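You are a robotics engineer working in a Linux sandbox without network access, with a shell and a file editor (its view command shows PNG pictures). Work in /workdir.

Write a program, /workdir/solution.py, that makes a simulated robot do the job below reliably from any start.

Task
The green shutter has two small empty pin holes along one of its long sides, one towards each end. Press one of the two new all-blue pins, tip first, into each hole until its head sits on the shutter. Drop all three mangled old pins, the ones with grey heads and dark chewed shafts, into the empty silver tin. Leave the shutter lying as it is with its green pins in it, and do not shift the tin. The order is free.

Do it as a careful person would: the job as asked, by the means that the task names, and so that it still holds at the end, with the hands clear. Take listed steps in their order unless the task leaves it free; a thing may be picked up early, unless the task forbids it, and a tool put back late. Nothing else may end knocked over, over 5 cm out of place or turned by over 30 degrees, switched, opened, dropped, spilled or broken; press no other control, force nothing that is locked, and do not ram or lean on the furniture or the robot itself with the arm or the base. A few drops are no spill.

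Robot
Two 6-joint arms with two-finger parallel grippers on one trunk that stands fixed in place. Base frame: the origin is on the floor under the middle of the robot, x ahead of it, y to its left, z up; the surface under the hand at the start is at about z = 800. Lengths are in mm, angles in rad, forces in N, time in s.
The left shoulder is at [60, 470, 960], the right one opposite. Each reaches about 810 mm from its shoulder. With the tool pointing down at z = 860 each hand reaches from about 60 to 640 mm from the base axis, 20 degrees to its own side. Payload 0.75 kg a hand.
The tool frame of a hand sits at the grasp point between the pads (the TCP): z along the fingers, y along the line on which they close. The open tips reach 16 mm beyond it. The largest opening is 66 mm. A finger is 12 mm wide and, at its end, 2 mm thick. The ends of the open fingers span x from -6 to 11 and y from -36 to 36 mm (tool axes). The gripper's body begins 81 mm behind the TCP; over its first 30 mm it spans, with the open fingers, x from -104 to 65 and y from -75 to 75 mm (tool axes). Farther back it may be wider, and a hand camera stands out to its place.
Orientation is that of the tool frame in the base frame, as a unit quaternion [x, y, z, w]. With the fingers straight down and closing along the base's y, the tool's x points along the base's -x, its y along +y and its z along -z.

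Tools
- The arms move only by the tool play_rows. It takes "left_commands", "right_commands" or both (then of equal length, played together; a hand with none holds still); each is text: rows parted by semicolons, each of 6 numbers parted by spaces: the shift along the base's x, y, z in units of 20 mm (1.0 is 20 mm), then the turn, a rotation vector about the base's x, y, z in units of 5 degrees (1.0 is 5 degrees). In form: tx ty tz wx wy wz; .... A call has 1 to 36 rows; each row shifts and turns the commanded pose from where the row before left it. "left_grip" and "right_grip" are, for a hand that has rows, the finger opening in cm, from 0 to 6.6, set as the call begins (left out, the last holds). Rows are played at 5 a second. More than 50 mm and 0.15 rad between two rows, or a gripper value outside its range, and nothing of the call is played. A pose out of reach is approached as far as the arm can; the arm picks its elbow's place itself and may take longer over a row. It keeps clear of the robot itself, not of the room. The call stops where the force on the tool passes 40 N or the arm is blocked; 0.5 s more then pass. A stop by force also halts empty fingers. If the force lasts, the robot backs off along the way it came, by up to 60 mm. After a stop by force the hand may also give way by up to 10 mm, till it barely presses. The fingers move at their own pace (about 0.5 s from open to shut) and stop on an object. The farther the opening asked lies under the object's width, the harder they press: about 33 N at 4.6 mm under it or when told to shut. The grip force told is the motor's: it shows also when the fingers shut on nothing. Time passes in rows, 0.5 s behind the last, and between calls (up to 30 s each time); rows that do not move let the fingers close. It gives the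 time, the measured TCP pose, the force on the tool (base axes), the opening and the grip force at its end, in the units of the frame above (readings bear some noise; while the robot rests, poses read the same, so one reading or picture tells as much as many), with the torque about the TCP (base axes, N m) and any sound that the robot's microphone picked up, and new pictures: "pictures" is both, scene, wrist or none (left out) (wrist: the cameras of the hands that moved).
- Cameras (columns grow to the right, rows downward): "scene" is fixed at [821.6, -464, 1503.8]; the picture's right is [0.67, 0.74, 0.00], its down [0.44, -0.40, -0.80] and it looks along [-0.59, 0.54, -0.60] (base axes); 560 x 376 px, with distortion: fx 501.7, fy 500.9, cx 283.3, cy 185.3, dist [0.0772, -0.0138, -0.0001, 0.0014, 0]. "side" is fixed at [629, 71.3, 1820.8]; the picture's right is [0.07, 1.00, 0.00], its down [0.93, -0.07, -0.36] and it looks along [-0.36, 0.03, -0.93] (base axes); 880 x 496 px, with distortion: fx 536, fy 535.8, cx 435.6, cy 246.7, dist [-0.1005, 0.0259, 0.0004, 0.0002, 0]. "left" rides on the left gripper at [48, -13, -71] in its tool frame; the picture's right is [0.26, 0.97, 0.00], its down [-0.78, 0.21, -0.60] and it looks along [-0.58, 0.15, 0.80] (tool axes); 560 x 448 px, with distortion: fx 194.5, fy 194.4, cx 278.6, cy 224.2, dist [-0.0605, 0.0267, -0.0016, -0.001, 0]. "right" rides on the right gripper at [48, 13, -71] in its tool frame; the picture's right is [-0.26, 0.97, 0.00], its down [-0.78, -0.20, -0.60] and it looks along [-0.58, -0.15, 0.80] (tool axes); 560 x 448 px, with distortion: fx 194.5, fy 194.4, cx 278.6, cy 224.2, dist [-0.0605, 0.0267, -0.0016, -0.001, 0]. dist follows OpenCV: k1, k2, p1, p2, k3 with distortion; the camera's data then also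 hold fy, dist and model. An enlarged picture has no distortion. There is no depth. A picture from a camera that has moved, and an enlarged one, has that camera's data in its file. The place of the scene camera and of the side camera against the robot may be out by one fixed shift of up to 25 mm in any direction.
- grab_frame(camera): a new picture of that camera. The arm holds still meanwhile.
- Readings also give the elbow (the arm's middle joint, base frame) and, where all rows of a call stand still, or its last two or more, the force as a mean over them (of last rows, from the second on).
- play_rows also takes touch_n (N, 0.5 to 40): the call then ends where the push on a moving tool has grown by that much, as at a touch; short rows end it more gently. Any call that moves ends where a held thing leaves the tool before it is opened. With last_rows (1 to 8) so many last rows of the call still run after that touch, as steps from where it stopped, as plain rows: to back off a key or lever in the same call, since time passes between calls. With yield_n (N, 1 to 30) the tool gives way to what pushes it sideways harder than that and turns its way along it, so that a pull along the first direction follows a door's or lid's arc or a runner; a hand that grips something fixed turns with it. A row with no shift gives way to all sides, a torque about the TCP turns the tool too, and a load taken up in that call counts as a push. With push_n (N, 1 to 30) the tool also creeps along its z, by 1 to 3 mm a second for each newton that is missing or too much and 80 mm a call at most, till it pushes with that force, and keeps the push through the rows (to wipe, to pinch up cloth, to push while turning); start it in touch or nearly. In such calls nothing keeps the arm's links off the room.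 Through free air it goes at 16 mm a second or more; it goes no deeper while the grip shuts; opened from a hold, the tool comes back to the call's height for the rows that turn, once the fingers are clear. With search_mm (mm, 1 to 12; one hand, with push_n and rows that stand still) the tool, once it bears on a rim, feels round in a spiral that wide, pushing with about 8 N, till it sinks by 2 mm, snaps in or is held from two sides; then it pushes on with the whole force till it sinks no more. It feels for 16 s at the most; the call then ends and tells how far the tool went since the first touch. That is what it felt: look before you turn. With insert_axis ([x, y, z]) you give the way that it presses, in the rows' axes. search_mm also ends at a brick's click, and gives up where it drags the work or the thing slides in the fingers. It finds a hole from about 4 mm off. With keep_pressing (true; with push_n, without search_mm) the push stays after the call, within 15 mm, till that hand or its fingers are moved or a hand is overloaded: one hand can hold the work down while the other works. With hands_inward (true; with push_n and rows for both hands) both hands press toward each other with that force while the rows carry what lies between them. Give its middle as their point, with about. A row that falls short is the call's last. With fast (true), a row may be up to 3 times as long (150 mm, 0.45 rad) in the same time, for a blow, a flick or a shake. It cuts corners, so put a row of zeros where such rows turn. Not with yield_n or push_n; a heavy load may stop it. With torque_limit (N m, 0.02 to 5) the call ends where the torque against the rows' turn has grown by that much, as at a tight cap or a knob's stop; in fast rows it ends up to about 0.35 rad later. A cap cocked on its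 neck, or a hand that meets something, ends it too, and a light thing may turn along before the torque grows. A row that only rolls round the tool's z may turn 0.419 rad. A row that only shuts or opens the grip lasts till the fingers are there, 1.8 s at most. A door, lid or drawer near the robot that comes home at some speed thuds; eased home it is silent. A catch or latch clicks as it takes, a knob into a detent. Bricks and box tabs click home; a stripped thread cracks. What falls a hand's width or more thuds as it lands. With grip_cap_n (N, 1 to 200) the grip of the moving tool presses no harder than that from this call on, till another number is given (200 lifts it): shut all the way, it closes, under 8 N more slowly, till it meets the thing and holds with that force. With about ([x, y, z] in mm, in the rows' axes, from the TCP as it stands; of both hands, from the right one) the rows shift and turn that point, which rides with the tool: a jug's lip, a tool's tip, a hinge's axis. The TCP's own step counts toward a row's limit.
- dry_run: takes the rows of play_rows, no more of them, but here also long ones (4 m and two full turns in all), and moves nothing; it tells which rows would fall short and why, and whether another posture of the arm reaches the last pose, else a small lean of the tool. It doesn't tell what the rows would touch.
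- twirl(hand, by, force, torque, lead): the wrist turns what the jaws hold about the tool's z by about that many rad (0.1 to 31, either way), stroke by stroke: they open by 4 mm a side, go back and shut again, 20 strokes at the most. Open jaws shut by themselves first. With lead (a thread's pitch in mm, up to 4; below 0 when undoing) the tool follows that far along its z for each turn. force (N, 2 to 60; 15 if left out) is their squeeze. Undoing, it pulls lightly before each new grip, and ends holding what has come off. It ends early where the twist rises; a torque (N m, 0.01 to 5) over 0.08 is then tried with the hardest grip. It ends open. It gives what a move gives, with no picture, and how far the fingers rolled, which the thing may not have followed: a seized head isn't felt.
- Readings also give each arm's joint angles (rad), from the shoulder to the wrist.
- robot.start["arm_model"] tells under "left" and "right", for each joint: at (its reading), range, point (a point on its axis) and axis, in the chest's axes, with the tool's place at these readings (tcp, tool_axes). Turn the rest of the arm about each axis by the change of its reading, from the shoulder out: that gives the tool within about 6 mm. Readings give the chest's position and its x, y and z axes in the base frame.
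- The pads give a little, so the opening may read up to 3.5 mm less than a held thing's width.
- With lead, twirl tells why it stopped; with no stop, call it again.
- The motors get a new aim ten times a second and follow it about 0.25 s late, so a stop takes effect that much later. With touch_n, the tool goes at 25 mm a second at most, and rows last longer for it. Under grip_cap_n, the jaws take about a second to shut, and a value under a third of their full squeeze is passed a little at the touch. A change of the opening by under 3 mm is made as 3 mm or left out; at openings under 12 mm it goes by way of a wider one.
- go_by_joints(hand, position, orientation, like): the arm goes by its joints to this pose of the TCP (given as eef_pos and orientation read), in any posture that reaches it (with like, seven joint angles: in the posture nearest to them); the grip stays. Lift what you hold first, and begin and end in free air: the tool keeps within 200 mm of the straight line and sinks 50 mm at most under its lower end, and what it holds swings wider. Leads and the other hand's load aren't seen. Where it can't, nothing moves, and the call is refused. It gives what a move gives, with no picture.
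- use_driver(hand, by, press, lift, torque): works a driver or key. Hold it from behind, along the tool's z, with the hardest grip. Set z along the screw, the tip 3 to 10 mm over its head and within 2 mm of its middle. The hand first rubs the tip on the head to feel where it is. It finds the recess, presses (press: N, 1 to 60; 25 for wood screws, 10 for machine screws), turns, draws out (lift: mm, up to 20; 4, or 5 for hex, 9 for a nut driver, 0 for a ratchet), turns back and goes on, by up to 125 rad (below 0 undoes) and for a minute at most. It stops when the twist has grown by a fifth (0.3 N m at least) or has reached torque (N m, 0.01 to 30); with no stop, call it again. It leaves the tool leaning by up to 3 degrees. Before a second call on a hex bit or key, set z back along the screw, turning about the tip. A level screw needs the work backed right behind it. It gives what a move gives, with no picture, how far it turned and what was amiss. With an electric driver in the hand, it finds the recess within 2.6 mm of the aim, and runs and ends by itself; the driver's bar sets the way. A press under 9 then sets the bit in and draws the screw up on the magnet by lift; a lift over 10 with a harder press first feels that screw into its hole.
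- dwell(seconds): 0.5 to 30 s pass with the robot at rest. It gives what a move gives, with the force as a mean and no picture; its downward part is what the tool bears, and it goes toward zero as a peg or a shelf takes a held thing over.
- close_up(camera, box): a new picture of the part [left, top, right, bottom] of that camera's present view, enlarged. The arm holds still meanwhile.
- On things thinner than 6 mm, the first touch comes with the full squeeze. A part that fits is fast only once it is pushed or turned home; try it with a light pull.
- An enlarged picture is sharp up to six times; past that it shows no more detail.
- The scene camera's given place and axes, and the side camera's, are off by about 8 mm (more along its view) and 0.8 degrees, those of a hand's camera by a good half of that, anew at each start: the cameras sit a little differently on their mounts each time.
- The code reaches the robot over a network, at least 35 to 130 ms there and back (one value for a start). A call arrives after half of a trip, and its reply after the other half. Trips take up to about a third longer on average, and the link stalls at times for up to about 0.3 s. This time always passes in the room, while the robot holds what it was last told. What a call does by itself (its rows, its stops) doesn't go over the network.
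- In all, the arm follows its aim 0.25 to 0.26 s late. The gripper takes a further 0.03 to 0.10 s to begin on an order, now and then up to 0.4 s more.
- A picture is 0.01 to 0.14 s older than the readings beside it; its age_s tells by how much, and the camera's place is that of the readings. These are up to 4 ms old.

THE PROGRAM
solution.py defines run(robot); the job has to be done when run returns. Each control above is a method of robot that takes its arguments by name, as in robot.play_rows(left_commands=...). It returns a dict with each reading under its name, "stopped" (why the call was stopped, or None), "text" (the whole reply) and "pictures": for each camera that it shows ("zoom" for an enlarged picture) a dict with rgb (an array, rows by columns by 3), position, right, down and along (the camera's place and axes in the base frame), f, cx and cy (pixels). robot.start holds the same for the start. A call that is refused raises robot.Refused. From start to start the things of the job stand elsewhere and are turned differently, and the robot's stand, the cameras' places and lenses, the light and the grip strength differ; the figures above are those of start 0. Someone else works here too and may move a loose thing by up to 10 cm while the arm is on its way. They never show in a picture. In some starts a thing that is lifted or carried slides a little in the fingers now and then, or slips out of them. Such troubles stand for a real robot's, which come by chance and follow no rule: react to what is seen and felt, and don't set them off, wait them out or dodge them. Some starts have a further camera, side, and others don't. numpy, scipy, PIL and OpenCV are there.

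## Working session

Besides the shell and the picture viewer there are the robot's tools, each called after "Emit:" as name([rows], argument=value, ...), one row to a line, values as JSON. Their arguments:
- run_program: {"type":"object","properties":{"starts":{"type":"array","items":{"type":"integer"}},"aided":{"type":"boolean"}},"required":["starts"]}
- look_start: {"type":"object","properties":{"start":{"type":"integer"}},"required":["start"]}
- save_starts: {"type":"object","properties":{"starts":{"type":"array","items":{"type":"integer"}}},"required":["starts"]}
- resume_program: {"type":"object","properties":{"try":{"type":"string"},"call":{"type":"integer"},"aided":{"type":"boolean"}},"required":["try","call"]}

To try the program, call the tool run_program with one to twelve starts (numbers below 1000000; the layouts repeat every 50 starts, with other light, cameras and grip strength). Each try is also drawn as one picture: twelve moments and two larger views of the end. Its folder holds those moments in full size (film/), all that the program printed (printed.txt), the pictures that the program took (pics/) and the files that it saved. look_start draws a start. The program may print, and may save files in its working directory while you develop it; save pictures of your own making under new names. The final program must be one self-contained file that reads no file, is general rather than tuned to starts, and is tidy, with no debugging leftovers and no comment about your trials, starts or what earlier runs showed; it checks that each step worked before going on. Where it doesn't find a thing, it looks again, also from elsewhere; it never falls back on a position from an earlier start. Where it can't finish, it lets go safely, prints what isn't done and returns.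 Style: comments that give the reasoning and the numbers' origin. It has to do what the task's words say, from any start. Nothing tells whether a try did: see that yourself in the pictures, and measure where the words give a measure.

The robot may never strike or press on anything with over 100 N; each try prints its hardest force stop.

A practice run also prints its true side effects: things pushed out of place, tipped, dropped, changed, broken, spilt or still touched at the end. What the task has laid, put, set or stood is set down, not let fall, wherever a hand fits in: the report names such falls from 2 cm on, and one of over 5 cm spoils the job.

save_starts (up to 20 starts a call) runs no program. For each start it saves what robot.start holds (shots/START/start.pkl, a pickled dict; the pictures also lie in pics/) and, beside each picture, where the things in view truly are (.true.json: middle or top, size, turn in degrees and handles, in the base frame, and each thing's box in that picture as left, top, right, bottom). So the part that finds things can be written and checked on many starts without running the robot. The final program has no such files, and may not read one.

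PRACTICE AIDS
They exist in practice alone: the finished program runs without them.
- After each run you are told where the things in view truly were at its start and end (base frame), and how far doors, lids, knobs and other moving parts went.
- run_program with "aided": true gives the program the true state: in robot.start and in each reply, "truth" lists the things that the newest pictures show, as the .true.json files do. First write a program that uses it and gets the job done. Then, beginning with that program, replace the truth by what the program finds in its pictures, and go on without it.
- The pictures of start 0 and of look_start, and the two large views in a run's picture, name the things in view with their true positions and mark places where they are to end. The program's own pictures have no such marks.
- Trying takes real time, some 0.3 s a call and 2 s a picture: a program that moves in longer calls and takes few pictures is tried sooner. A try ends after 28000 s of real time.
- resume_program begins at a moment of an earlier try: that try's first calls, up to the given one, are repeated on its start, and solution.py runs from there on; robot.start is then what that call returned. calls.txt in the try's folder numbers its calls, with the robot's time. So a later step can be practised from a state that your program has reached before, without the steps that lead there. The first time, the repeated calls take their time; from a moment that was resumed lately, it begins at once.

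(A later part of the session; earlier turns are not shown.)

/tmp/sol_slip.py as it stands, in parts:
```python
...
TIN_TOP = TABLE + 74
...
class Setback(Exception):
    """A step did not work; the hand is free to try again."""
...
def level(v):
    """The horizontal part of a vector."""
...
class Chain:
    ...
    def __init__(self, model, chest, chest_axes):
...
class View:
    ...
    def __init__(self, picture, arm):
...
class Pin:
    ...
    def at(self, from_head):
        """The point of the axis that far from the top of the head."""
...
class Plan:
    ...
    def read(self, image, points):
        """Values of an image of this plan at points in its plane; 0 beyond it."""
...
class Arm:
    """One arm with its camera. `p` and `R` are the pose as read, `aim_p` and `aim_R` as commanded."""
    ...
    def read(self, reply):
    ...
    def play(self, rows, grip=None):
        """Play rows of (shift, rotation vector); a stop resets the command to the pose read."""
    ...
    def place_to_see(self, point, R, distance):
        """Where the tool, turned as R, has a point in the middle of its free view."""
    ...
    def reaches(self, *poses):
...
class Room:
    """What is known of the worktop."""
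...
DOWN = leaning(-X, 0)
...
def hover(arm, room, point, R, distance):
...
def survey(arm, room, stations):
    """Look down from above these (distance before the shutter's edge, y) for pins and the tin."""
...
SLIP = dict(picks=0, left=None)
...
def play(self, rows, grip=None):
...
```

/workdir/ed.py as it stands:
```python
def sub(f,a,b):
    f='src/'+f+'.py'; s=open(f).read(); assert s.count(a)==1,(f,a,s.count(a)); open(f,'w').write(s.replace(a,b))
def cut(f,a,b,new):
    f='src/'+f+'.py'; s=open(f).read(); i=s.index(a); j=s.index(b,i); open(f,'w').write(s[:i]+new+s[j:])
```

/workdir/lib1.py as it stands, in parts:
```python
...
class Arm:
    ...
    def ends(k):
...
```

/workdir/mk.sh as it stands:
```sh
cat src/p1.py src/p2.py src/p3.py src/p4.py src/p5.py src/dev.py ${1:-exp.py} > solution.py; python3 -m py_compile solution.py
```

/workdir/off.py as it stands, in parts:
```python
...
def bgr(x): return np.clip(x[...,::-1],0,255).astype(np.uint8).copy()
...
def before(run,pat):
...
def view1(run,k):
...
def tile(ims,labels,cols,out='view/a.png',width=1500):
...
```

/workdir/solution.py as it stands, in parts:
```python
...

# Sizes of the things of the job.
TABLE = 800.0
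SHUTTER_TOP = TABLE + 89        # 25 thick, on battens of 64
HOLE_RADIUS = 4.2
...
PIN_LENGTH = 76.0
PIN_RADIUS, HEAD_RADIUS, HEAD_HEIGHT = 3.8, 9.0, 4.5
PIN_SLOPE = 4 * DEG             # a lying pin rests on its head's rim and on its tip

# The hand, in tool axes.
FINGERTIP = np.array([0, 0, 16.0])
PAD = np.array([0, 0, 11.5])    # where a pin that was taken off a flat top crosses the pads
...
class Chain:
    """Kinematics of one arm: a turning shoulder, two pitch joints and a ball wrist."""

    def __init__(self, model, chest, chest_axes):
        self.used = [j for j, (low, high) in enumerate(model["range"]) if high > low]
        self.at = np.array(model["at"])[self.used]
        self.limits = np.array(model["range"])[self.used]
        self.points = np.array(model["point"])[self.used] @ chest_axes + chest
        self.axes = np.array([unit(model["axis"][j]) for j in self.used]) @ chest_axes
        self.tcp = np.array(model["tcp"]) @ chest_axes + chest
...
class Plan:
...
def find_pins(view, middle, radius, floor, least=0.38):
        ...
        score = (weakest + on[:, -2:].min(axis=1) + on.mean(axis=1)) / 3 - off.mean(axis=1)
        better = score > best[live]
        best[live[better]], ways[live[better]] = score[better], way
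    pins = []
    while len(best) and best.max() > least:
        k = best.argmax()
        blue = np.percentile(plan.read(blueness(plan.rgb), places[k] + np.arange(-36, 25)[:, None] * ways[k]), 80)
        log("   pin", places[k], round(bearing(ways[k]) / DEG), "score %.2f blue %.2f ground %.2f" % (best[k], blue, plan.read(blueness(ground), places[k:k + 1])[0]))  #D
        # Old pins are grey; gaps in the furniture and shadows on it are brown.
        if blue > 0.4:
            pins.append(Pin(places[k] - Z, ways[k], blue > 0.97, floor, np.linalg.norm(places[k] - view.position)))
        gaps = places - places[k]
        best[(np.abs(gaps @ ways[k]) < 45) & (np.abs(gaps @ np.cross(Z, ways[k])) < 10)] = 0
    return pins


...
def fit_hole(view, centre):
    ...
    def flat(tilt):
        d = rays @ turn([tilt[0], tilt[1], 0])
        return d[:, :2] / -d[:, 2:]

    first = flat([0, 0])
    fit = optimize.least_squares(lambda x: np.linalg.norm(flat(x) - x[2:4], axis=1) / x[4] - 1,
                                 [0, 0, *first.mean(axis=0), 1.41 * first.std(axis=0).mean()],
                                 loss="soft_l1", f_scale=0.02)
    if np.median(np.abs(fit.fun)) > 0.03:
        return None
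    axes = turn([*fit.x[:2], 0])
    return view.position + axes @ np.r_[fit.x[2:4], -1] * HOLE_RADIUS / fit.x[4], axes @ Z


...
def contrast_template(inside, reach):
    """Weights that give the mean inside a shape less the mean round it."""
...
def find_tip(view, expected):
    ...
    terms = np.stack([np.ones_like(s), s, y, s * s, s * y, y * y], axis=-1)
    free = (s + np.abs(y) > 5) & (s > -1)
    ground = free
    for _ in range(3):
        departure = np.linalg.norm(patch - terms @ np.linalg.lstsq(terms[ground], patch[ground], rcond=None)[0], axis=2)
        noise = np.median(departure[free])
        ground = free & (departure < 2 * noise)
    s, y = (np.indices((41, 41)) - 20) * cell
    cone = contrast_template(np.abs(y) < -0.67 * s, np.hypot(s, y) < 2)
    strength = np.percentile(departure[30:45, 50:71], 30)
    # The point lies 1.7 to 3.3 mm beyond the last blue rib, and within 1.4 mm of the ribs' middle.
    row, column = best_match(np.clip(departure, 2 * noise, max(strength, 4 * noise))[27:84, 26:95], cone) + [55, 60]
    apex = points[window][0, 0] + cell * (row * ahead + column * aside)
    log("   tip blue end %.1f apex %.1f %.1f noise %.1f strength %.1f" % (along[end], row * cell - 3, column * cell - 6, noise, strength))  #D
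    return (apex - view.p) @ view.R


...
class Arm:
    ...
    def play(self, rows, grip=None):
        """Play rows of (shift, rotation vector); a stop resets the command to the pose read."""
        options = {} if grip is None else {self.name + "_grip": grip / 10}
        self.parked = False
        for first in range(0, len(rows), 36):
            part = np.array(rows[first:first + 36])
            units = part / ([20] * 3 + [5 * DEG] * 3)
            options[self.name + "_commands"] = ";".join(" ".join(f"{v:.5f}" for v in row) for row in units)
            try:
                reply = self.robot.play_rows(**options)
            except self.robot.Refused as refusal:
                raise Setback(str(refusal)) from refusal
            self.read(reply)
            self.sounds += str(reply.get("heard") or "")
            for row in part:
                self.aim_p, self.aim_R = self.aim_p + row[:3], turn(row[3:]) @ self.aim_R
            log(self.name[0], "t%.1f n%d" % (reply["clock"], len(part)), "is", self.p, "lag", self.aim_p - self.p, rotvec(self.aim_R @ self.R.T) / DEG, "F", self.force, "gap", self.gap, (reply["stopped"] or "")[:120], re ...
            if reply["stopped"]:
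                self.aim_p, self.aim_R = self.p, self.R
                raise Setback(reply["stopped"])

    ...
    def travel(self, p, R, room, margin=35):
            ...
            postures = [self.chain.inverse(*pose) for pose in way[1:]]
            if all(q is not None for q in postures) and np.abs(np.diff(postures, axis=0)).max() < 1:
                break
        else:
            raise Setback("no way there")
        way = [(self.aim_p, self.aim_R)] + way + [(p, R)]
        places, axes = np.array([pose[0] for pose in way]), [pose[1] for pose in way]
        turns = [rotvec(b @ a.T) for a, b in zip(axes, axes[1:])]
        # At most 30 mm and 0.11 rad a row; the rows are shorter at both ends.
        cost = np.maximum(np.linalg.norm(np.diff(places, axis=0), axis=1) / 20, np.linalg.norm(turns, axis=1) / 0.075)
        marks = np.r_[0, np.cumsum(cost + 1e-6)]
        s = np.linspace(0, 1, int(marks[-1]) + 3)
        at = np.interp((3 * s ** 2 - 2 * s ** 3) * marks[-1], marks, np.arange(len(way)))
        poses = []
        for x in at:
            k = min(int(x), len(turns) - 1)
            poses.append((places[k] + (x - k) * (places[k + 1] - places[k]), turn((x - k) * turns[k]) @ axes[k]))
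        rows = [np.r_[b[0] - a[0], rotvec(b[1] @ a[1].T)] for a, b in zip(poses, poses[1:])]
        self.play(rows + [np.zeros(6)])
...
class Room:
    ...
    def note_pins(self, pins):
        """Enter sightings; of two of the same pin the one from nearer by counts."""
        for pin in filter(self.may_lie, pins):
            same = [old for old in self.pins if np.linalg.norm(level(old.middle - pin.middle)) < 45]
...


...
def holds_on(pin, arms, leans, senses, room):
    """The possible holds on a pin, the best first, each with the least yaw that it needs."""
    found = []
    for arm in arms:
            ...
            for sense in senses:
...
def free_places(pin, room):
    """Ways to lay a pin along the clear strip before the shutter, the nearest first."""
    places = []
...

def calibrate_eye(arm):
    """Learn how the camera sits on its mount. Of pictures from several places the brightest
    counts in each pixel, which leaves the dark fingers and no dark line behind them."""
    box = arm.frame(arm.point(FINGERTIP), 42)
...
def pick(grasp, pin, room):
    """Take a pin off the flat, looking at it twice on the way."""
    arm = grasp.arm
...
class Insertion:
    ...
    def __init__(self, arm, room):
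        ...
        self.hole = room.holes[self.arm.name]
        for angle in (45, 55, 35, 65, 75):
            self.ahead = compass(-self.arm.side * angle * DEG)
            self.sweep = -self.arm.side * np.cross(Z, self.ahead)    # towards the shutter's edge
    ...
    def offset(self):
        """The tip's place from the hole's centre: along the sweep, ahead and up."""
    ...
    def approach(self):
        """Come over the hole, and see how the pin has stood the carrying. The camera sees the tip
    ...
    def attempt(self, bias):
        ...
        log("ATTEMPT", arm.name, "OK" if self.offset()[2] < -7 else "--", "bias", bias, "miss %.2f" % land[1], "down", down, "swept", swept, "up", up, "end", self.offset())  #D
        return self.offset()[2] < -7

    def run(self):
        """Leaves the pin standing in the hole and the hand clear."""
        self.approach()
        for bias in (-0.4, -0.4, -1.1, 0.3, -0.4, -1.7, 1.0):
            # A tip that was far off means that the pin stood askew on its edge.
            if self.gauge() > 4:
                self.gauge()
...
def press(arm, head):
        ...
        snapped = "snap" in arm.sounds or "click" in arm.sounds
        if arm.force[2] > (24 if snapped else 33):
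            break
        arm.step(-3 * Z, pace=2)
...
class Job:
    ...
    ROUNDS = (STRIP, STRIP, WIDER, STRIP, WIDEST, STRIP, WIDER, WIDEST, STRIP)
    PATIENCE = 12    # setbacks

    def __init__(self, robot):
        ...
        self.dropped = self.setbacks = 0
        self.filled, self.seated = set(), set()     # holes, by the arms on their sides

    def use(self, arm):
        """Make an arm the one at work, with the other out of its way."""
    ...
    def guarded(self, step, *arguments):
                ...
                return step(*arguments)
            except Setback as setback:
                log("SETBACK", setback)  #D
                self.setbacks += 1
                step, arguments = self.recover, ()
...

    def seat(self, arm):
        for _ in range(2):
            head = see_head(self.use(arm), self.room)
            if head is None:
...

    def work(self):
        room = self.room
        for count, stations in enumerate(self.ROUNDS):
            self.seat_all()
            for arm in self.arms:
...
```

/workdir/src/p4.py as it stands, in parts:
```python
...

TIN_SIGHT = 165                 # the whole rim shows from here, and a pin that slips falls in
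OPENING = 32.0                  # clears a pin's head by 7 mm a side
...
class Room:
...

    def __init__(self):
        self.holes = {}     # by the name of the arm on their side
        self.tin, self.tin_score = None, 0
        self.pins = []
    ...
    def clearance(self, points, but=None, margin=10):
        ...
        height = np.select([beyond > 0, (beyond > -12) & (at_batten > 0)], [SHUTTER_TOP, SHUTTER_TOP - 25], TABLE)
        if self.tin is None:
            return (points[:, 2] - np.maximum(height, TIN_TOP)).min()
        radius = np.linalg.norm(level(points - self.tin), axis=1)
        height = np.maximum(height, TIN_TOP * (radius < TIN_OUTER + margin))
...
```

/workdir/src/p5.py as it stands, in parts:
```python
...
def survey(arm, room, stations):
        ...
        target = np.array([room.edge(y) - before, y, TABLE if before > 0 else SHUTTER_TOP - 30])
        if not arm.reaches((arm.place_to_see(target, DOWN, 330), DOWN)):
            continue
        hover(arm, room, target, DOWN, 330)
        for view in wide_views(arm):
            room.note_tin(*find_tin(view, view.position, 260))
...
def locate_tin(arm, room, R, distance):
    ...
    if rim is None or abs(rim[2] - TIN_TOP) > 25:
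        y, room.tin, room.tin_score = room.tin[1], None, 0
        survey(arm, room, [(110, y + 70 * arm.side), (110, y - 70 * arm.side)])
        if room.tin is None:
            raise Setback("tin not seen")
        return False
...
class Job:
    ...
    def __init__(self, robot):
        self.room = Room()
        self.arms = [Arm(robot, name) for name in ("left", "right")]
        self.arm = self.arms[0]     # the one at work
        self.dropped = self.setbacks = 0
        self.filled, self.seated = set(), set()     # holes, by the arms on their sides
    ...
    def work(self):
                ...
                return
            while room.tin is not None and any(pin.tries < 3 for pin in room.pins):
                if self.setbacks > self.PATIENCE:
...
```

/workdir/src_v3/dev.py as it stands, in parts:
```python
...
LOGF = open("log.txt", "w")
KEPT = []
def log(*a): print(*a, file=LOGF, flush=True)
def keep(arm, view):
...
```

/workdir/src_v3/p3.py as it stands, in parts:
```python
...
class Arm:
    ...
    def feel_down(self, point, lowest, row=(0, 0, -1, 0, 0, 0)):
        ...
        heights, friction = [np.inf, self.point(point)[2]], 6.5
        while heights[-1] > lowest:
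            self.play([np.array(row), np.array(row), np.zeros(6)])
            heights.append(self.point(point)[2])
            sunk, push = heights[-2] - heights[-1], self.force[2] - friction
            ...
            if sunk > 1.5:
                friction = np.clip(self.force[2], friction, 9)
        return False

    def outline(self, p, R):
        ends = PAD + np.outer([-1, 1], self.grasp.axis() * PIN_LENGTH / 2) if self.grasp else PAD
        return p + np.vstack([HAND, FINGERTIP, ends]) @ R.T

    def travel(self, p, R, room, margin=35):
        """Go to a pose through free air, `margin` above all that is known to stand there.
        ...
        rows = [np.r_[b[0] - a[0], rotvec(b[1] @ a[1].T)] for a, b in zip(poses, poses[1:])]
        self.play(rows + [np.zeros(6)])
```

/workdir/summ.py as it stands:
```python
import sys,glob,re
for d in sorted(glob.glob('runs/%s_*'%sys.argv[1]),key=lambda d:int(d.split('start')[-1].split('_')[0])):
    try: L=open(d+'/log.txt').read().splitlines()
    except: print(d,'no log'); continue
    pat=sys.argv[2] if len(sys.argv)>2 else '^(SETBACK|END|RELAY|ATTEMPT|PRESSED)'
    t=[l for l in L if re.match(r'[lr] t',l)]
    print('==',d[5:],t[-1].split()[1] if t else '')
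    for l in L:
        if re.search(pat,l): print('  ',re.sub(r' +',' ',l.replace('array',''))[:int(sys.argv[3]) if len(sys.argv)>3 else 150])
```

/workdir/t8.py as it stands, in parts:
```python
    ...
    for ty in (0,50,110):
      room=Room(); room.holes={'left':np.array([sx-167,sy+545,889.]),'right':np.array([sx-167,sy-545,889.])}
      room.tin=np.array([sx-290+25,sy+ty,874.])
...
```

```bash
cd /workdir && for s in 51 52 56 58 28; do echo == $s; grep -E '^(SLIP at|SETBACK|END|RELAY|ROOM [1-3]|PIN|ATTEMPT)' runs/027_start$s/log.txt | sed 's/array//g; s/  */ /g; s/np.float64//' | cut -c1-100 | awk '/SLIP at.*True/{f=1} f' | head -14; done
```

```text
== 51
SLIP at [367. 589.1 928.6] True
SETBACK slipped
PIN [337.6 573.7 807. ] True left 1 35.0 0.0
ATTEMPT left OK bias -0.4 miss 0.04 down [-0.6 0.2 0.1] swept [ 0.5 -0.4 -0.6] up [ 0.5 -0.5 -7.3] e
ROOM 1 [321.6 135. 880.3] []
ROOM 2 [321.6 135. 880.3] []
ROOM 3 [321.6 135. 880.3] []
END ['1 of the old pins not known to be in the tin']
== 52
SLIP at [414.5 692.4 964.2] True
SETBACK slipped
ROOM 1 [328.5 166.1 879. ] []
ROOM 2 [318.2 162.2 874. ] []
ROOM 3 [318.2 162.2 874. ] []
END ['1 of the old pins not known to be in the tin', 'no pin in the left hole']
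== 56
SLIP at [367.9 628.7 922.2] True
SETBACK slipped
ROOM 1 [299. 175.1 879.8] [(([336.1, 65.2, 807. ]), -148, False)]
PIN [336.1 65.2 807. ] False left -1 20.0 0.0
ROOM 2 [300.1 177.7 879.1] []
ROOM 3 [300.1 177.7 879.1] []
END ['no pin in the left hole']
== 58
SLIP at [424.5 657.2 972.1] True
SETBACK slipped
ROOM 1 [289.6 143.5 874. ] [(([300.6, -24.5, 807. ]), 96, False)]
PIN [300.6 -24.5 807. ] False right 1 20.0 0.0
ROOM 2 [285.4 143.1 874. ] [(([453.6, 610.4, 896. ]), 152, True)]
PIN [453.6 610.4 896. ] True left 1 31.0 -22.0
ATTEMPT left OK bias -0.4 miss -0.76 down [-1.2 -0.6 0.3] swept [ 0.7 0.6 -0.8] up [ 0.4 0.9 -7. ] e
ROOM 3 [285.4 143.1 874. ] []
END []
== 28
SLIP at [377.6 639.6 923. ] True
SETBACK slipped
RELAY [354.3 632.4 807. ] ('left', -1, 28.0, (-10.0), ([316.8, 564.9, 807. ]))
PIN [ 303. -241. 807.] True right 1 35.0 0.0
ATTEMPT right OK bias -0.4 miss -0.87 down [-1.4 -0.5 -0.3] swept [-0.2 -0.5 -0.5] up [-1.2 -0.7 -5.
PIN [316.8 564.9 807. ] True left 1 35.0 0.0
ATTEMPT left OK bias -0.4 miss 0.23 down [-1.5 0.6 0.1] swept [ 0.4 -0.5 -1.4] up [ 0.3 -0.7 -7.5] e
ROOM 1 [331.6 276.6 874. ] [(([295.5, -52.9, 807. ]), 112, False)]
PIN [295.5 -52.9 807. ] False left -1 20.0 10.0
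ROOM 2 [327.1 271.7 875.4] []
END []
```

```bash
cd /workdir && cat > t10.py <<'E'
from off import *
ims=[];labs=[]
for run in ('027_start52','027_start56'):
    k0=before(run,'^SLIP at.*True')[0]
    for k in range(k0+1,k0+5):
        v=view1(run,k); ims.append(bgr(v.rgb)); labs.append('%s %d %s'%(run[-2:],k,v.position.round()))
tile(ims,labs,4)
E
python3 t10.py; awk '/SLIP at.*True/{f=1} f' runs/027_start58/log.txt | head -24 | cut -c1-130 | grep -v ' pic'
```

```text
SLIP at [424.5 657.2 972.1] True
l t434.8 n3 is [418.7 664.6 979.3] lag [ 2.  -1.4 -5.2] [ 1.1 -0.3  1. ] F [1.6 1.5 5.2] gap 29.5  
l t436.2 n3 is [418.9 664.6 978.9] lag [ 1.8 -1.4 -4.8] [ 1.1 -0.2  0.9] F [2.7 3.1 5.3] gap 0.0  
   skew [-1.7  1.9 -0. ]
SETBACK slipped
l t438.3 n8 is [ 419.8  665.5 1012.7] lag [ 0.9 -2.3 11.4] [ 3.1 -1.5  0.5] F [ 0.8 -1.3 -9.1] gap 0.0  
l t442.7 n19 is [ 395.8  677.4 1042.1] lag [-0.2 -5.2  6.9] [ 2.1 -0.8  0.2] F [13.5 10.6  3.4] gap 0.0  
   tin [372.8 710.9 874. ] 0.20
   tin [372.8 712.9 874. ] 0.26
l t445.2 n6 is [ 452.4  665.  1030.2] lag [ 6.2 -2.8 -3.8] [1.2 0.  0. ] F [-16.6  -8.3  -6.4] gap 0.0  
   head None
l t447.0 n4 is [ 453.4  664.9 1029.6] lag [ 5.2 -2.7 -3.2] [ 1.2 -0.1  0. ] F [-10.8  -5.3  -3.4] gap 66.0  
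l t449.2 n8 is [ 404.   584.1 1052.9] lag [-4.  -4.1  6.1] [ 1.5 -0.7 -0.1] F [16.9  6.2  4.1] gap 66.0  
l t450.2 n2 is [ 415.   582.6 1061. ] lag [ 2.  -2.6 -2. ] [1.  0.4 0. ] F [-14.3  -4.2  -9.6] gap 66.0  
   eye [ 48.9 -13.5 -78.7] [0.] 66.0
l t451.8 n5 is [ 438.6  542.2 1060.8] lag [ 1.4 -2.2 -1.8] [1.  0.3 0. ] F [-15.9  -2.1  -8.4] gap 66.0  
   hole [436.8 644.9 889. ] 0.32 0.017
```

View /workdir/view/a.png

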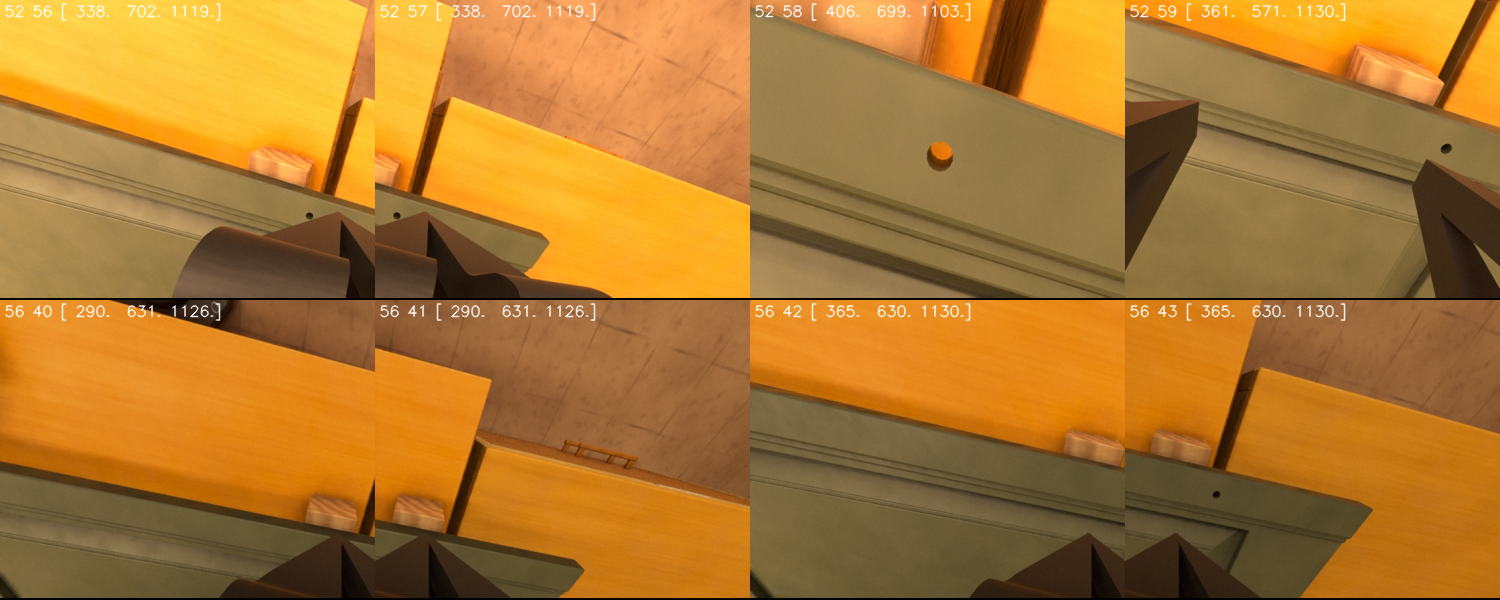

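```bash
cd /workdir && python3 - <<'E'
from ed import *
sub('p3','''        while heights[-1] > lowest:
            self.play([np.array(row), np.array(row), np.zeros(6)])
''','''        for _ in range(60):
            if heights[-1] <= lowest:
                return False
            self.play([np.array(row), np.array(row), np.zeros(6)])
''')
sub('p3','''                friction = np.clip(self.force[2], friction, 9)
        return False
''','''                friction = np.clip(self.force[2], friction, 9)
        self.held_back()

    def held_back(self):
        """Rows that would meet the robot's body are left out without a stop."""
        self.aim_p, self.aim_R = self.p, self.R
        raise Setback("the arm does not follow")
''')
sub('p3','''        self.play(rows + [np.zeros(6)])
''','''        self.play(rows + [np.zeros(6)])
        if np.linalg.norm(self.aim_p - self.p) > 45:    # friction accounts for half of that at most
            self.held_back()
''')
sub('p4','''    def __init__(self):
        self.holes = {}     # by the name of the arm on their side
''','''    def __init__(self, shoulders):
        self.shoulders = shoulders
        self.holes = {}     # by the name of the arm on their side
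''')
sub('p4','''        if self.tin is None:
            return (points[:, 2] - np.maximum(height, TIN_TOP)).min()
''','''        height = np.maximum(height, STAND_TOP * (points[:, 0] < STAND_FRONT + margin))
        for shoulder in self.shoulders:
            height = np.maximum(height, shoulder[2] * (np.linalg.norm(level(points - shoulder), axis=1) < POST_RADIUS + margin))
        if self.tin is None:
            return (points[:, 2] - np.maximum(height, TIN_TOP)).min()
''')
sub('p4','''TIN_SIGHT = 165 ''','''# What the arms keep clear of by themselves, as dry_run tells it: their stand and their posts.
STAND_FRONT, STAND_TOP, POST_RADIUS = 195.0, 835.0, 95.0
TIN_SIGHT = 165 ''')
sub('p5','''        self.room = Room()
        self.arms = [Arm(robot, name) for name in ("left", "right")]
''','''        self.arms = [Arm(robot, name) for name in ("left", "right")]
        self.room = Room([arm.chain.shoulder for arm in self.arms])
''')
sub('p5','''        if not arm.reaches((arm.place_to_see(target, DOWN, 330), DOWN)):
            continue
        hover(arm, room, target, DOWN, 330)
''','''        distances = [d for d in (330, 270) if arm.reaches((arm.place_to_see(target, DOWN, d), DOWN))]
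        if not distances:
            continue
        hover(arm, room, target, DOWN, distances[0])
''')
sub('p5','''        y, room.tin, room.tin_score = room.tin[1], None, 0
        survey(arm, room, [(110, y + 70 * arm.side), (110, y - 70 * arm.side)])
        if room.tin is None:
''','''        room.tin_score = 0
        survey(arm, room, [(110, room.tin[1] + aside * arm.side) for aside in (70, -70)])
        if not room.tin_score:
''')
sub('p5','while room.tin is not None and any(','while room.tin_score and any(')
s=open('src/dev.py').read()
s=s.replace('def log(*a): print(*a, file=LOGF, flush=True)','''LINES = [0]
def log(*a):
    print(*a, file=LOGF, flush=True); LINES[0] += 1
    if LINES[0] > 2500: raise RuntimeError("dev limit")''')
open('src/dev.py','w').write(s)
E
: > exp.py; sh mk.sh; sed -i 's/room=Room()/room=Room([a.chain.shoulder for a in arms])/' t8.py; python3 t8.py
python3 - <<'E'
import re,glob,numpy as np
np.set_printoptions(precision=1,suppress=True)
T=[]
for f in sorted(sum([glob.glob('/workdir/runs/%s_*/log.txt'%r) for r in ('023','024','025','027')],[])):
    L=open(f).read().splitlines()[:2000]; cur=[]
    for l in L:
        if l.startswith('PIN'): cur=[]; lean=l.split()[-2]
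        m=re.match(r'   gauged tip \[(.*?)\]',l)
        if m:
            cur.append(np.array(m.group(1).split(),float))
            if len(cur)==1: v=cur[0]-[0,0,11.5]; T.append((np.linalg.norm(v),np.degrees(np.arctan2(v[2],v[0]))-float(lean)-4,v[1],f[14:-8]))
A=np.array([t[:3] for t in T]); print(len(A),np.percentile(A,[0,5,50,95,100],axis=0))
print([(round(t[0]),round(t[1]),t[3]) for t in T if abs(t[0]-np.median(A[:,0]))>5 or abs(t[1]-np.median(A[:,1]))>7])
E
```

```text
600 0 0 10 r+1 l20 y0 m-25 s48 |  7 r+1 l20 y0 m-25 s48 | 10 l+1 l20 y0 m-25 s48 |  2 l+1 l35 y0 |  2 r+1 l35 y0
600 0 50 10 r+1 l20 y0 m-25 s48 |  9 r+1 l20 y0 m-25 s48 | 10 l-1 l20 y0 m-25 s46 |  2 l+1 l35 y0 |  2 r+1 l35 y0
600 0 110  8 r+1 l20 y0 m-30 s53 |  9 r+1 l20 y0 m-30 s53 |  7 l-1 l20 y0 m-25 s46 |  2 l+1 l35 y0 |  2 r+1 l35 y0
600 100 0  9 r+1 l20 y0 m-30 s53 |  5 r+1 l20 y0 m-30 s53 | 10 l+1 l20 y0 m-25 s48 |  2 l+1 l35 y0 |  2 r+1 l35 y0
600 100 50  8 r+1 l10 y0 m-30 s53 |  4 r+1 l10 y0 m-30 s53 | 10 l-1 l20 y0 m-25 s46 |  2 l+1 l35 y0 |  2 r+1 l35 y0
600 100 110  3 l-1 l20 y10 m-25 s46 |  4 l-1 l20 y0 m-25 s46 |  7 l-1 l20 y0 m-25 s46 |  2 l+1 l35 y0 |  2 r+1 l35 y0
600 150 0  8 r+1 l10 y0 m-30 s53 |  5 l-1 l10 y0 m-25 s45 | 10 l+1 l20 y0 m-25 s48 |  2 l+1 l35 y0 |  2 r+1 l35 y0
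600 150 50  4 l-1 l20 y0 m-25 s46 |  4 l-1 l10 y0 m-25 s45 | 10 l-1 l20 y0 m-25 s46 |  2 l+1 l35 y0 |  2 r+1 l35 y0
600 150 110  4 l-1 l20 y0 m-25 s46 |  6 l-1 l20 y0 m-25 s46 |  7 l-1 l20 y0 m-25 s46 |  2 l+1 l35 y0 |  2 r+1 l35 y0
650 0 0 10 r+1 l20 y0 m-25 s48 |  7 r+1 l20 y0 m-25 s48 | 10 l+1 l20 y0 m-25 s48 |  2 l+1 l35 y0 |  2 r+1 l35 y0
650 0 50  9 r+1 l20 y0 m-25 s48 |  7 r+1 l20 y0 m-25 s48 | 10 l-1 l20 y0 m-25 s46 |  2 l+1 l35 y0 |  2 r+1 l35 y0
650 0 110  5 r-1 l20 y0 m-32 s55 |  7 r+1 l10 y0 m-30 s53 |  7 l-1 l20 y0 m-25 s46 |  2 l+1 l35 y0 |  2 r+1 l35 y0
650 100 0  9 r+1 l20 y0 m-35 s58 |  4 r+1 l20 y0 m-35 s58 | 10 l+1 l20 y0 m-25 s48 |  2 l+1 l35 y0 |  2 r+1 l35 y0
650 100 50  5 r-1 l10 y0 m-32 s55 |  2 l-1 l10 y0 m-25 s45 | 10 l-1 l20 y0 m-25 s46 |  2 l+1 l35 y0 |  2 r+1 l35 y0
650 100 110  2 l-1 l35 y0 m-25 s46 |  4 l-1 l20 y0 m-25 s46 |  7 l-1 l20 y0 m-25 s46 |  2 l+1 l35 y0 |  2 r+1 l35 y0
650 150 0  6 l-1 l20 y0 m-25 s46 |  3 l-1 l10 y0 m-25 s45 | 10 l+1 l20 y0 m-25 s48 |  2 l+1 l35 y0 |  2 r+1 l35 y0
650 150 50  3 l-1 l20 y0 m-25 s46 |  3 l-1 l10 y0 m-25 s45 | 10 l-1 l20 y0 m-25 s46 |  2 l+1 l35 y0 |  2 r+1 l35 y0
650 150 110  3 l-1 l20 y0 m-25 s46 |  5 l-1 l20 y0 m-25 s46 |  7 l-1 l20 y0 m-25 s46 |  2 l+1 l35 y0 |  2 r+1 l35 y0
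64 [[ 36.5 -10.6  -1.1]
 [ 37.6  -6.2  -0.5]
 [ 40.4   1.1   0.1]
 [ 44.1   5.2   0.7]
 [ 46.5   7.8   1.6]]
[(44, -9, '023_start12'), (39, -11, '023_start6'), (40, -9, '024_start24'), (46, 3, '027_start51'), (43, -6, '027_start58')]
```

```bash
cd /workdir && sh mk.sh exp_slip.py
```

```text
(no output)
```

Emit:
run_program(starts=[57,60,61,62])

```text
start 57: the program ran to its end; ended at 852 s after 635 calls; force stops 0; side effects: none; picture: runs/030_start57/film.png
truly, at the start (base frame, mm): green shutter middle [600.0, 50.0, 876.0], turned 0.0 degrees; mangled pin middle [311.0, -56.0, 806.0], turned 0.0 degrees; scrap tin middle [306.0, 130.0, 837.0], turned -58.0 degrees; mangled pin middle [309.0, 284.0, 806.0], turned 0.0 degrees; mangled pin middle [310.0, -156.0, 806.0], turned 1.0 degrees; new shutter pin middle [310.0, 444.0, 807.0], turned -179.0 degrees; new shutter pin middle [310.0, -344.0, 807.0], turned 1.0 degrees
truly, at the end (base frame, mm): green shutter middle [599.0, 50.0, 876.0], turned 0.0 degrees; mangled pin middle [323.0, 135.0, 815.0], turned -169.0 degrees; scrap tin middle [306.0, 130.0, 837.0], turned -58.0 degrees; mangled pin middle [310.0, 125.0, 810.0], turned 69.0 degrees; mangled pin middle [310.0, 140.0, 819.0], turned 154.0 degrees; new shutter pin middle [432.0, 595.0, 855.0], turned -117.0 degrees; new shutter pin middle [432.0, -495.0, 855.0], turned -20.0 degrees; pine batten middle [600.0, 550.0, 832.0], turned -90.0 degrees; pine batten middle [600.0, -450.0, 832.0], turned -90.0 degrees
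truly, parts that move: top oak drawer slides from 0 (shut) to 396 (open) mm: 0 at the start, 0 to 0 on the way, 0 at the end; second oak drawer slides from 0 (shut) to 396 (open) mm: 0 at the start, 0 to 0 on the way, 0 at the end; left cupboard door turns from 0 (shut) to 100 (open) degrees: 0 at the start, 0 to 0 on the way, 0 at the end; right cupboard door turns from 0 (shut) to 100 (open) degrees: 0 at the start, 0 to 0 on the way, 0 at the end

start 60: the program ran to its end; ended at 682 s after 473 calls; force stops 0; side effects: none; picture: runs/030_start60/film.png
truly, at the start (base frame, mm): green shutter middle [600.0, 150.0, 876.0], turned 0.0 degrees; mangled pin middle [311.0, 44.0, 806.0], turned 0.0 degrees; scrap tin middle [327.0, 219.0, 837.0], turned 8.0 degrees; mangled pin middle [309.0, 384.0, 806.0], turned 0.0 degrees; mangled pin middle [310.0, -56.0, 806.0], turned 1.0 degrees; new shutter pin middle [310.0, -244.0, 807.0], turned 1.0 degrees; new shutter pin middle [310.0, 544.0, 807.0], turned -179.0 degrees
truly, at the end (base frame, mm): green shutter middle [599.0, 150.0, 876.0], turned 0.0 degrees; mangled pin middle [327.0, 195.0, 814.0], turned 81.0 degrees; scrap tin middle [327.0, 219.0, 837.0], turned 8.0 degrees; mangled pin middle [339.0, 219.0, 810.0], turned -161.0 degrees; mangled pin middle [337.0, 213.0, 818.0], turned -134.0 degrees; new shutter pin middle [433.0, 695.0, 855.0], turned -116.0 degrees; new shutter pin middle [431.0, -395.0, 855.0], turned -19.0 degrees; pine batten middle [600.0, 650.0, 832.0], turned -90.0 degrees
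truly, parts that move: top oak drawer slides from 0 (shut) to 396 (open) mm: 0 at the start, 0 to 0 on the way, 0 at the end; second oak drawer slides from 0 (shut) to 396 (open) mm: 0 at the start, 0 to 0 on the way, 0 at the end; left cupboard door turns from 0 (shut) to 100 (open) degrees: 0 at the start, 0 to 0 on the way, 0 at the end; right cupboard door turns from 0 (shut) to 100 (open) degrees: 0 at the start, 0 to 0 on the way, 0 at the end

start 61: the program ran to its end; ended at 815 s after 558 calls; force stops 0; side effects: none; picture: runs/030_start61/film.png
truly, at the start (base frame, mm): green shutter middle [600.0, 150.0, 876.0], turned 0.0 degrees; mangled pin middle [311.0, 44.0, 806.0], turned 0.0 degrees; scrap tin middle [326.0, 176.0, 837.0], turned 64.0 degrees; mangled pin middle [309.0, 384.0, 806.0], turned 0.0 degrees; mangled pin middle [310.0, -56.0, 806.0], turned 1.0 degrees; new shutter pin middle [310.0, 544.0, 807.0], turned -179.0 degrees; new shutter pin middle [310.0, -244.0, 807.0], turned 1.0 degrees; pine batten middle [600.0, 650.0, 832.0], turned -90.0 degrees
truly, at the end (base frame, mm): green shutter middle [601.0, 151.0, 876.0], turned 0.0 degrees; mangled pin middle [324.0, 175.0, 810.0], turned 50.0 degrees; scrap tin middle [326.0, 176.0, 837.0], turned 64.0 degrees; mangled pin middle [313.0, 170.0, 810.0], turned 51.0 degrees; mangled pin middle [317.0, 170.0, 817.0], turned 99.0 degrees; new shutter pin middle [433.0, 695.0, 855.0], turned -67.0 degrees; new shutter pin middle [435.0, -395.0, 855.0], turned -20.0 degrees; pine batten middle [600.0, 650.0, 832.0], turned -90.0 degrees
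truly, parts that move: top oak drawer slides from 0 (shut) to 396 (open) mm: 0 at the start, 0 to 0 on the way, 0 at the end; second oak drawer slides from 0 (shut) to 396 (open) mm: 0 at the start, 0 to 0 on the way, 0 at the end; left cupboard door turns from 0 (shut) to 100 (open) degrees: 0 at the start, 0 to 0 on the way, 0 at the end; right cupboard door turns from 0 (shut) to 100 (open) degrees: 0 at the start, 0 to 0 on the way, 0 at the end
Not done: 1 of the old pins not known to be in the tin

start 62: the program ran to its end; ended at 729 s after 517 calls; force stops 0; side effects: none; picture: runs/030_start62/film.png
truly, at the start (base frame, mm): green shutter middle [650.0, 100.0, 876.0], turned 0.0 degrees; mangled pin middle [361.0, -6.0, 806.0], turned 0.0 degrees; scrap tin middle [365.0, 204.0, 837.0], turned 129.0 degrees; mangled pin middle [359.0, 334.0, 806.0], turned 0.0 degrees; mangled pin middle [360.0, -106.0, 806.0], turned 1.0 degrees; new shutter pin middle [360.0, -294.0, 807.0], turned 1.0 degrees; new shutter pin middle [360.0, 494.0, 807.0], turned -179.0 degrees
truly, at the end (base frame, mm): green shutter middle [649.0, 100.0, 876.0], turned 0.0 degrees; mangled pin middle [356.0, 196.0, 810.0], turned -141.0 degrees; scrap tin middle [365.0, 204.0, 837.0], turned 129.0 degrees; mangled pin middle [378.0, 205.0, 810.0], turned 13.0 degrees; mangled pin middle [359.0, 207.0, 810.0], turned -140.0 degrees; new shutter pin middle [483.0, 645.0, 855.0], turned -77.0 degrees; new shutter pin middle [481.0, -445.0, 855.0], turned -23.0 degrees
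truly, parts that move: top oak drawer slides from 0 (shut) to 396 (open) mm: 0 at the start, 0 to 0 on the way, 0 at the end; second oak drawer slides from 0 (shut) to 396 (open) mm: 0 at the start, 0 to 0 on the way, 0 at the end; left cupboard door turns from 0 (shut) to 100 (open) degrees: 0 at the start, 0 to 0 on the way, 0 at the end; right cupboard door turns from 0 (shut) to 100 (open) degrees: 0 at the start, 0 to 0 on the way, 0 at the end
```

```bash
cd /workdir && python3 summ.py 030 '^(SLIP at|SETBACK|RELAY|ATTEMPT .* --)' 90; python3 t11.py 027 030 | tail -12; python3 - <<'E'
import re,glob
n=ok=0
for f in sorted(sum([glob.glob('/workdir/runs/%s_*/log.txt'%r) for r in ('025','027','030')],[])):
    for l in open(f).read().splitlines()[:2000]:
        if l.startswith('ATTEMPT'): n+=1; ok+=' OK ' in l
print(ok,n)
E
```

```text
== 030_start57 t852.1
   SLIP at [308.7 -22.9 917.2] False
   SETBACK slipped
   SLIP at [ 428. -508.2 965.2] True
   SETBACK slipped
== 030_start60 t681.9
   SLIP at [303.8 -55.9 836.4] False
   SETBACK slipped
   SLIP at [428. 707.4 966.8] True
   SETBACK slipped
== 030_start61 t814.8
   SLIP at [313.3 374.3 868.5] False
   SETBACK slipped
   SLIP at [326.9 161.3 940.7] False
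   SETBACK slipped
   ATTEMPT left -- bias -0.4 miss 0.13 down [-1.6 0.5 -0.1] swept [-0.7 -0. -0.2] up [-1.6 -1
== 030_start62 t728.8
   SLIP at [357.8 11.6 853.9] False
   SETBACK slipped
   SLIP at [472.6 653.9 963.7] True
   SETBACK slipped
1.6 027_start56 l y530 F -1 -> -8 dz 0.2 shift [-1.4  0.8  0.4] gap 31.9 31.9 6.8 lag -4
1.6 027_start51 r y-106 F 4 -> -2 dz 0.0 shift [-1.3 -0.9 -0.2] gap 31.6 31.4 5.6 lag -7
1.6 030_start62 l y12 F -1 -> -2 dz -0.3 shift [-1.3  0.9 -0.1] gap 40.1 40.1 5.8 lag 3
1.5 030_start61 l y536 F 16 -> -3 dz -0.2 shift [-1.5  0.3 -0.1] gap 32.3 31.4 6.7 lag -8
79 [[ 0.1 -1.6 -5.5 -0.2]
 [ 0.4 -0.9 -3.5  0. ]
 [ 0.7  0.4 -2.6  0.1]
 [ 1.3  3.2 -2.1  0.4]
 [ 2.1  6.9  0.5  0.6]]
-20 -4 15 shift [1.  2.  2.3] dz [-0.1  0.1  0.5  0.5]
-4 0 57 shift [0.6 1.6 2.4] dz [-0.2  0.1  0.5  0.7]
0 3 7 shift [0.6 2.2 2.3] dz [0.2 0.4 0.6 0.7]
36 40
```

```bash
cd /workdir && python3 - <<'E'
from ed import *
sub('p5','''            except Setback as setback:
                log("SETBACK", setback)  #D
''','''            except (Setback, ValueError) as setback:    # a fit with nothing to go on raises the latter
                log("SETBACK", setback)  #D
                print("Setback:", setback)
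''')
sub('p5','PATIENCE = 12    # setbacks','PATIENCE = 20   # setbacks, four to a pin')
E
cat > final.py <<'E'
text = "".join(open(f"src/p{k}.py").read() for k in range(1, 6))
open("solution.py", "w").write("".join(l for l in text.splitlines(True) if not l.rstrip().endswith("#D")))
E
python3 final.py; python3 -m py_compile solution.py; wc solution.py; python3 -m pyflakes solution.py 2>&1 | head; awk 'length>116{print FILENAME":"NR": "length}' solution.py | tr '\n' ' '; echo; awk 'length>116{print}' solution.py; grep -n 'log(\|keep(\|open(' solution.py
python3 - <<'E'
import re,ast,collections
s=open('/workdir/solution.py').read()
t=ast.parse(s)
defs=set()
for n in ast.walk(t):
    if isinstance(n,(ast.FunctionDef,ast.ClassDef)): defs.add(n.name)
    if isinstance(n,ast.Name) and isinstance(n.ctx,ast.Store): defs.add(n.id)
    if isinstance(n,ast.Attribute) and isinstance(n.ctx,ast.Store): defs.add(n.attr)
print([d for d in defs if len(re.findall(r'\b%s\b'%d,s))<2])
for f in ast.walk(t):
    if isinstance(f,ast.FunctionDef):
        st={n.id for n in ast.walk(f) if isinstance(n,ast.Name) and isinstance(n.ctx,ast.Store)}|{a.arg for a in f.args.args}
        ld={n.id for n in ast.walk(f) if isinstance(n,ast.Name) and isinstance(n.ctx,ast.Load)}
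        if st-ld-{'_','self'}: print(f.name,st-ld-{'_','self'})
E
```

```text
 1360  8506 64086 solution.py
python3.13: No module named pyflakes
solution.py:449: 120 solution.py:639: 118 solution.py:694: 128 
        departure = np.linalg.norm(patch - terms @ np.linalg.lstsq(terms[ground], patch[ground], rcond=None)[0], axis=2)
        cost = np.maximum(np.linalg.norm(np.diff(places, axis=0), axis=1) / 20, np.linalg.norm(turns, axis=1) / 0.075)
            height = np.maximum(height, shoulder[2] * (np.linalg.norm(level(points - shoulder), axis=1) < POST_RADIUS + margin))
297:    d_x, d_y = np.gradient(np.log(plan.blur(plan.rgb, 0.8) + 25), axis=(0, 1))
['PIN_RADIUS']
```

```bash
cd /workdir && python3 - <<'E'
from ed import *
sub('p1','''# Sizes of the things of the job.
TABLE = 800.0
''','''# The worktop's height is given; the rest are the parts' own measures, which serve as scales.
TABLE = 800.0
''')
sub('p1','PIN_RADIUS, HEAD_RADIUS, HEAD_HEIGHT = 3.8, 9.0, 4.5','HEAD_RADIUS, HEAD_HEIGHT = 9.0, 4.5')
sub('p1','''# The hand, in tool axes.
''','''# The hand, in tool axes; the tips reach 16 mm beyond the TCP.
''')
sub('p1','''    """Kinematics of one arm: a turning shoulder, two pitch joints and a ball wrist."""''','''    """Kinematics of one arm, from the robot's own model: a turning shoulder, two pitch joints
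    and a ball wrist."""''')
sub('p2','''        # Old pins are grey; gaps in the furniture and shadows on it are brown.
''','''        # Old pins are grey; gaps in the furniture and shadows on it are brown, under 0.4.
''')
sub('p2','''        departure = np.linalg.norm(patch - terms @ np.linalg.lstsq(terms[ground], patch[ground], rcond=None)[0], axis=2)
''','''        smooth = terms @ np.linalg.lstsq(terms[ground], patch[ground], rcond=None)[0]
        departure = np.linalg.norm(patch - smooth, axis=2)
''')
sub('p2','''    if np.median(np.abs(fit.fun)) > 0.03:
''','''    if np.median(np.abs(fit.fun)) > 0.03:   # over 0.1 mm out of round: a shadow or a knot
''')
sub('p2','''    cone = contrast_template(np.abs(y) < -0.67 * s, np.hypot(s, y) < 2)
''','''    cone = contrast_template(np.abs(y) < -0.67 * s, np.hypot(s, y) < 2)     # 34 degrees a side
''')
sub('p3','''        # At most 30 mm and 0.11 rad a row; the rows are shorter at both ends.
        cost = np.maximum(np.linalg.norm(np.diff(places, axis=0), axis=1) / 20, np.linalg.norm(turns, axis=1) / 0.075)
''','''        # At most 30 mm and 0.11 rad a row, of the 50 and 0.15 allowed; less at both ends.
        lengths = np.linalg.norm(np.diff(places, axis=0), axis=1)
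        cost = np.maximum(lengths / 20, np.linalg.norm(turns, axis=1) / 0.075)
''')
sub('p3','''        """Play rows of (shift, rotation vector); a stop resets the command to the pose read."""''','''        """Play rows of (shift, rotation vector), 36 to a call. A stop, by force or because the
        held pin has left the fingers, resets the command to the pose read."""''')
sub('p3','''        for _ in range(60):
''','''        for _ in range(60):     # the longest descent and the slack before it take about 45
''')
sub('p4','''            height = np.maximum(height, shoulder[2] * (np.linalg.norm(level(points - shoulder), axis=1) < POST_RADIUS + margin))
''','''            at_post = np.linalg.norm(level(points - shoulder), axis=1) < POST_RADIUS + margin
            height = np.maximum(height, shoulder[2] * at_post)
''')
sub('p4','''        """Enter sightings; of two of the same pin the one from nearer by counts."""''','''        """Enter sightings. The two arms may place one pin some 30 mm apart; of two such sightings
        the one from nearer by counts."""''')
sub('p4','''    """The possible holds on a pin, the best first, each with the least yaw that it needs."""''','''    """The possible holds on a pin, each with the least yaw that it needs. The nearer arm, the
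    first leans and a small yaw go first; the costs are in mm of reach."""''')
sub('p4','''    """Ways to lay a pin along the clear strip before the shutter, the nearest first."""''','''    """Ways to lay a pin along the clear strip before the shutter, the nearest first. 100 mm from
    the edge leave room for the hand's rail, which stands out by 76."""''')
sub('p5','''    calibrate_eye(arm)
    for x, y in''','''    calibrate_eye(arm)
    # Look-outs over all that the arm can reach of the shutter's end; their views overlap by half.
    for x, y in''')
sub('p5','''        for angle in (45, 55, 35, 65, 75):
''','''        # The hand comes in aslant from the shutter's end, as near 45 degrees as the arm can follow.
        for angle in (45, 55, 35, 65, 75):
''')
sub('p5','''        self.approach()
        for bias in''','''        self.approach()
        # The sweep is aimed a little short of the centre, as the joints give ahead; if that fails,
        # to either side of there in steps of 0.7 mm, about what the hole's rim will catch.
        for bias in''')
sub('p5','''        return self.offset()[2] < -7
''','''        return self.offset()[2] < -7    # deeper than the pin can slide up between the pads
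''')
sub('p5','''    """Take a pin off the flat, looking at it twice on the way."""''','''    """Take a pin off the flat. It may have been moved, so it is looked at on the way down till
    two pictures agree."""''')
sub('p5','''        if arm.force[2] > (24 if snapped else 33):
''','''        if arm.force[2] > (24 if snapped else 33):     # clear of the 40 N that stop a move
''')
sub('p5','''    def work(self):
        room = self.room
''','''    def work(self):
        """Returns when a fresh look finds nothing left to do, or when trying on is of no use."""
        room = self.room
''')
sub('p5','''    def seat(self, arm):
''','''    def seat(self, arm):
        """Press home the pin in an arm's hole, or note that there is none."""
''')
sub('p5','''        self.filled, self.seated = set(), set()     # holes, by the arms on their sides
''','''        self.filled, self.seated = set(), set()     # holes, by the arms on their sides
''')
E
python3 final.py; python3 -m py_compile solution.py; awk 'length>116' solution.py; grep -n "sweep is aimed" -A3 solution.py; grep -n -i "start \|trial\|run [0-9]\|earlier" solution.py; sed -n '/^class Job/,$p' solution.py | head -60
```

```text
1194:        # The sweep is aimed a little short of the centre, as the joints give ahead; if that fails,
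1195-        # to either side of there in steps of 0.7 mm, about what the hole's rim will catch.
1196-        for bias in (-0.4, -0.4, -1.1, 0.3, -0.4, -1.7, 1.0):
1197-            # A tip that was far off means that the pin stood askew on its edge.
487:        start = robot.start
623:        start = self.q if start is None else start
625:        swing = [self.chain.forward(start + s * (goal - start))[:2] for s in shares]
class Job:
    """Works in rounds: look for what is left, and deal with all that is found."""

    # Stations of a search as (distance before the shutter's edge, distance from its middle): the
    # strip where the pins lie; for a pin that has strayed, its other parts and the shutter's top.
    STRIP = [(95, 360), (95, 100)]
    WIDER = [(130, 560), (60, 240), (130, -20), (-40, 200), (-40, 500)]
    WIDEST = [(40, 640), (40, 440), (160, 300), (20, 60), (-140, 60), (-140, 420)]
    ROUNDS = (STRIP, STRIP, WIDER, STRIP, WIDEST, STRIP, WIDER, WIDEST, STRIP)
    PATIENCE = 20   # setbacks, four to a pin

    def __init__(self, robot):
        self.arms = [Arm(robot, name) for name in ("left", "right")]
        self.room = Room([arm.chain.shoulder for arm in self.arms])
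        self.arm = self.arms[0]     # the one at work
        self.dropped = self.setbacks = 0
        self.filled, self.seated = set(), set()     # holes, by the arms on their sides

    def use(self, arm):
        """Make an arm the one at work, with the other out of its way."""
        for self.arm in self.arms:
            if self.arm is not arm:
                park(self.arm, self.room)
        self.arm = arm
        return arm

    def guarded(self, step, *arguments):
        """Take a step; after a setback, get the hand free again."""
        for _ in range(4):
            try:
                return step(*arguments)
            except (Setback, ValueError) as setback:    # a fit with nothing to go on raises the latter
                print("Setback:", setback)
                self.setbacks += 1
                step, arguments = self.recover, ()

    def recover(self):
        """Lift the hand clear and lay down what it still holds, so that it can be taken anew.
        A pin that has slipped out is looked for right there."""
        arm, room = self.arm, self.room
        arm.step(max(TIN_TOP + 70 - arm.p[2], 50) * Z, pace=8)
        if arm.pin and arm.gap > 1.5:
            places = (place for place in free_places(arm.pin, room) if arm.grasp.possible(place, room))
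            lay(arm, next(places, arm.pin), room)
        elif arm.pin:
            arm.pin = arm.grasp = None
            x, y, _ = arm.point(PAD)
            survey(arm, room, [(room.edge(y) - x + back, y) for back in (40, -40)])

    def find_hole(self, arm):
        self.use(arm).grip(66)
        locate_hole(arm, self.room)

    def search(self, arm, stations):
        survey(self.use(arm), self.room, [(before, self.room.middle() + arm.side * y) for before, y in stations])

    def handle(self, pin, variant):
        """Finish with a pin, or else lay it where that can be done."""
        room = self.room
        finishers = [arm for arm in self.arms if not (pin.new and arm in self.filled)]
```

```bash
cd /workdir && python3 - <<'E'
from ed import *
sub('p5','''        # The sweep is aimed a little short of the centre, as the joints give ahead; if that fails,
        # to either side of there in steps of 0.7 mm, about what the hole's rim will catch.
''','''        # The rim catches the pin in a band that lies 0.4 mm to the hand's side of the centre;
        # if that fails, the sweep goes to either side in steps of 0.7 mm, half the band's width.
''')
sub('p5','# deeper than the pin can slide up between the pads','# on the top, pads and joints give by a few mm only')
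E
python3 final.py; python3 -m py_compile solution.py; cp solution.py final_v1.py; rm -rf src_v4; cp -r src src_v4
```

```text
(no output)
```

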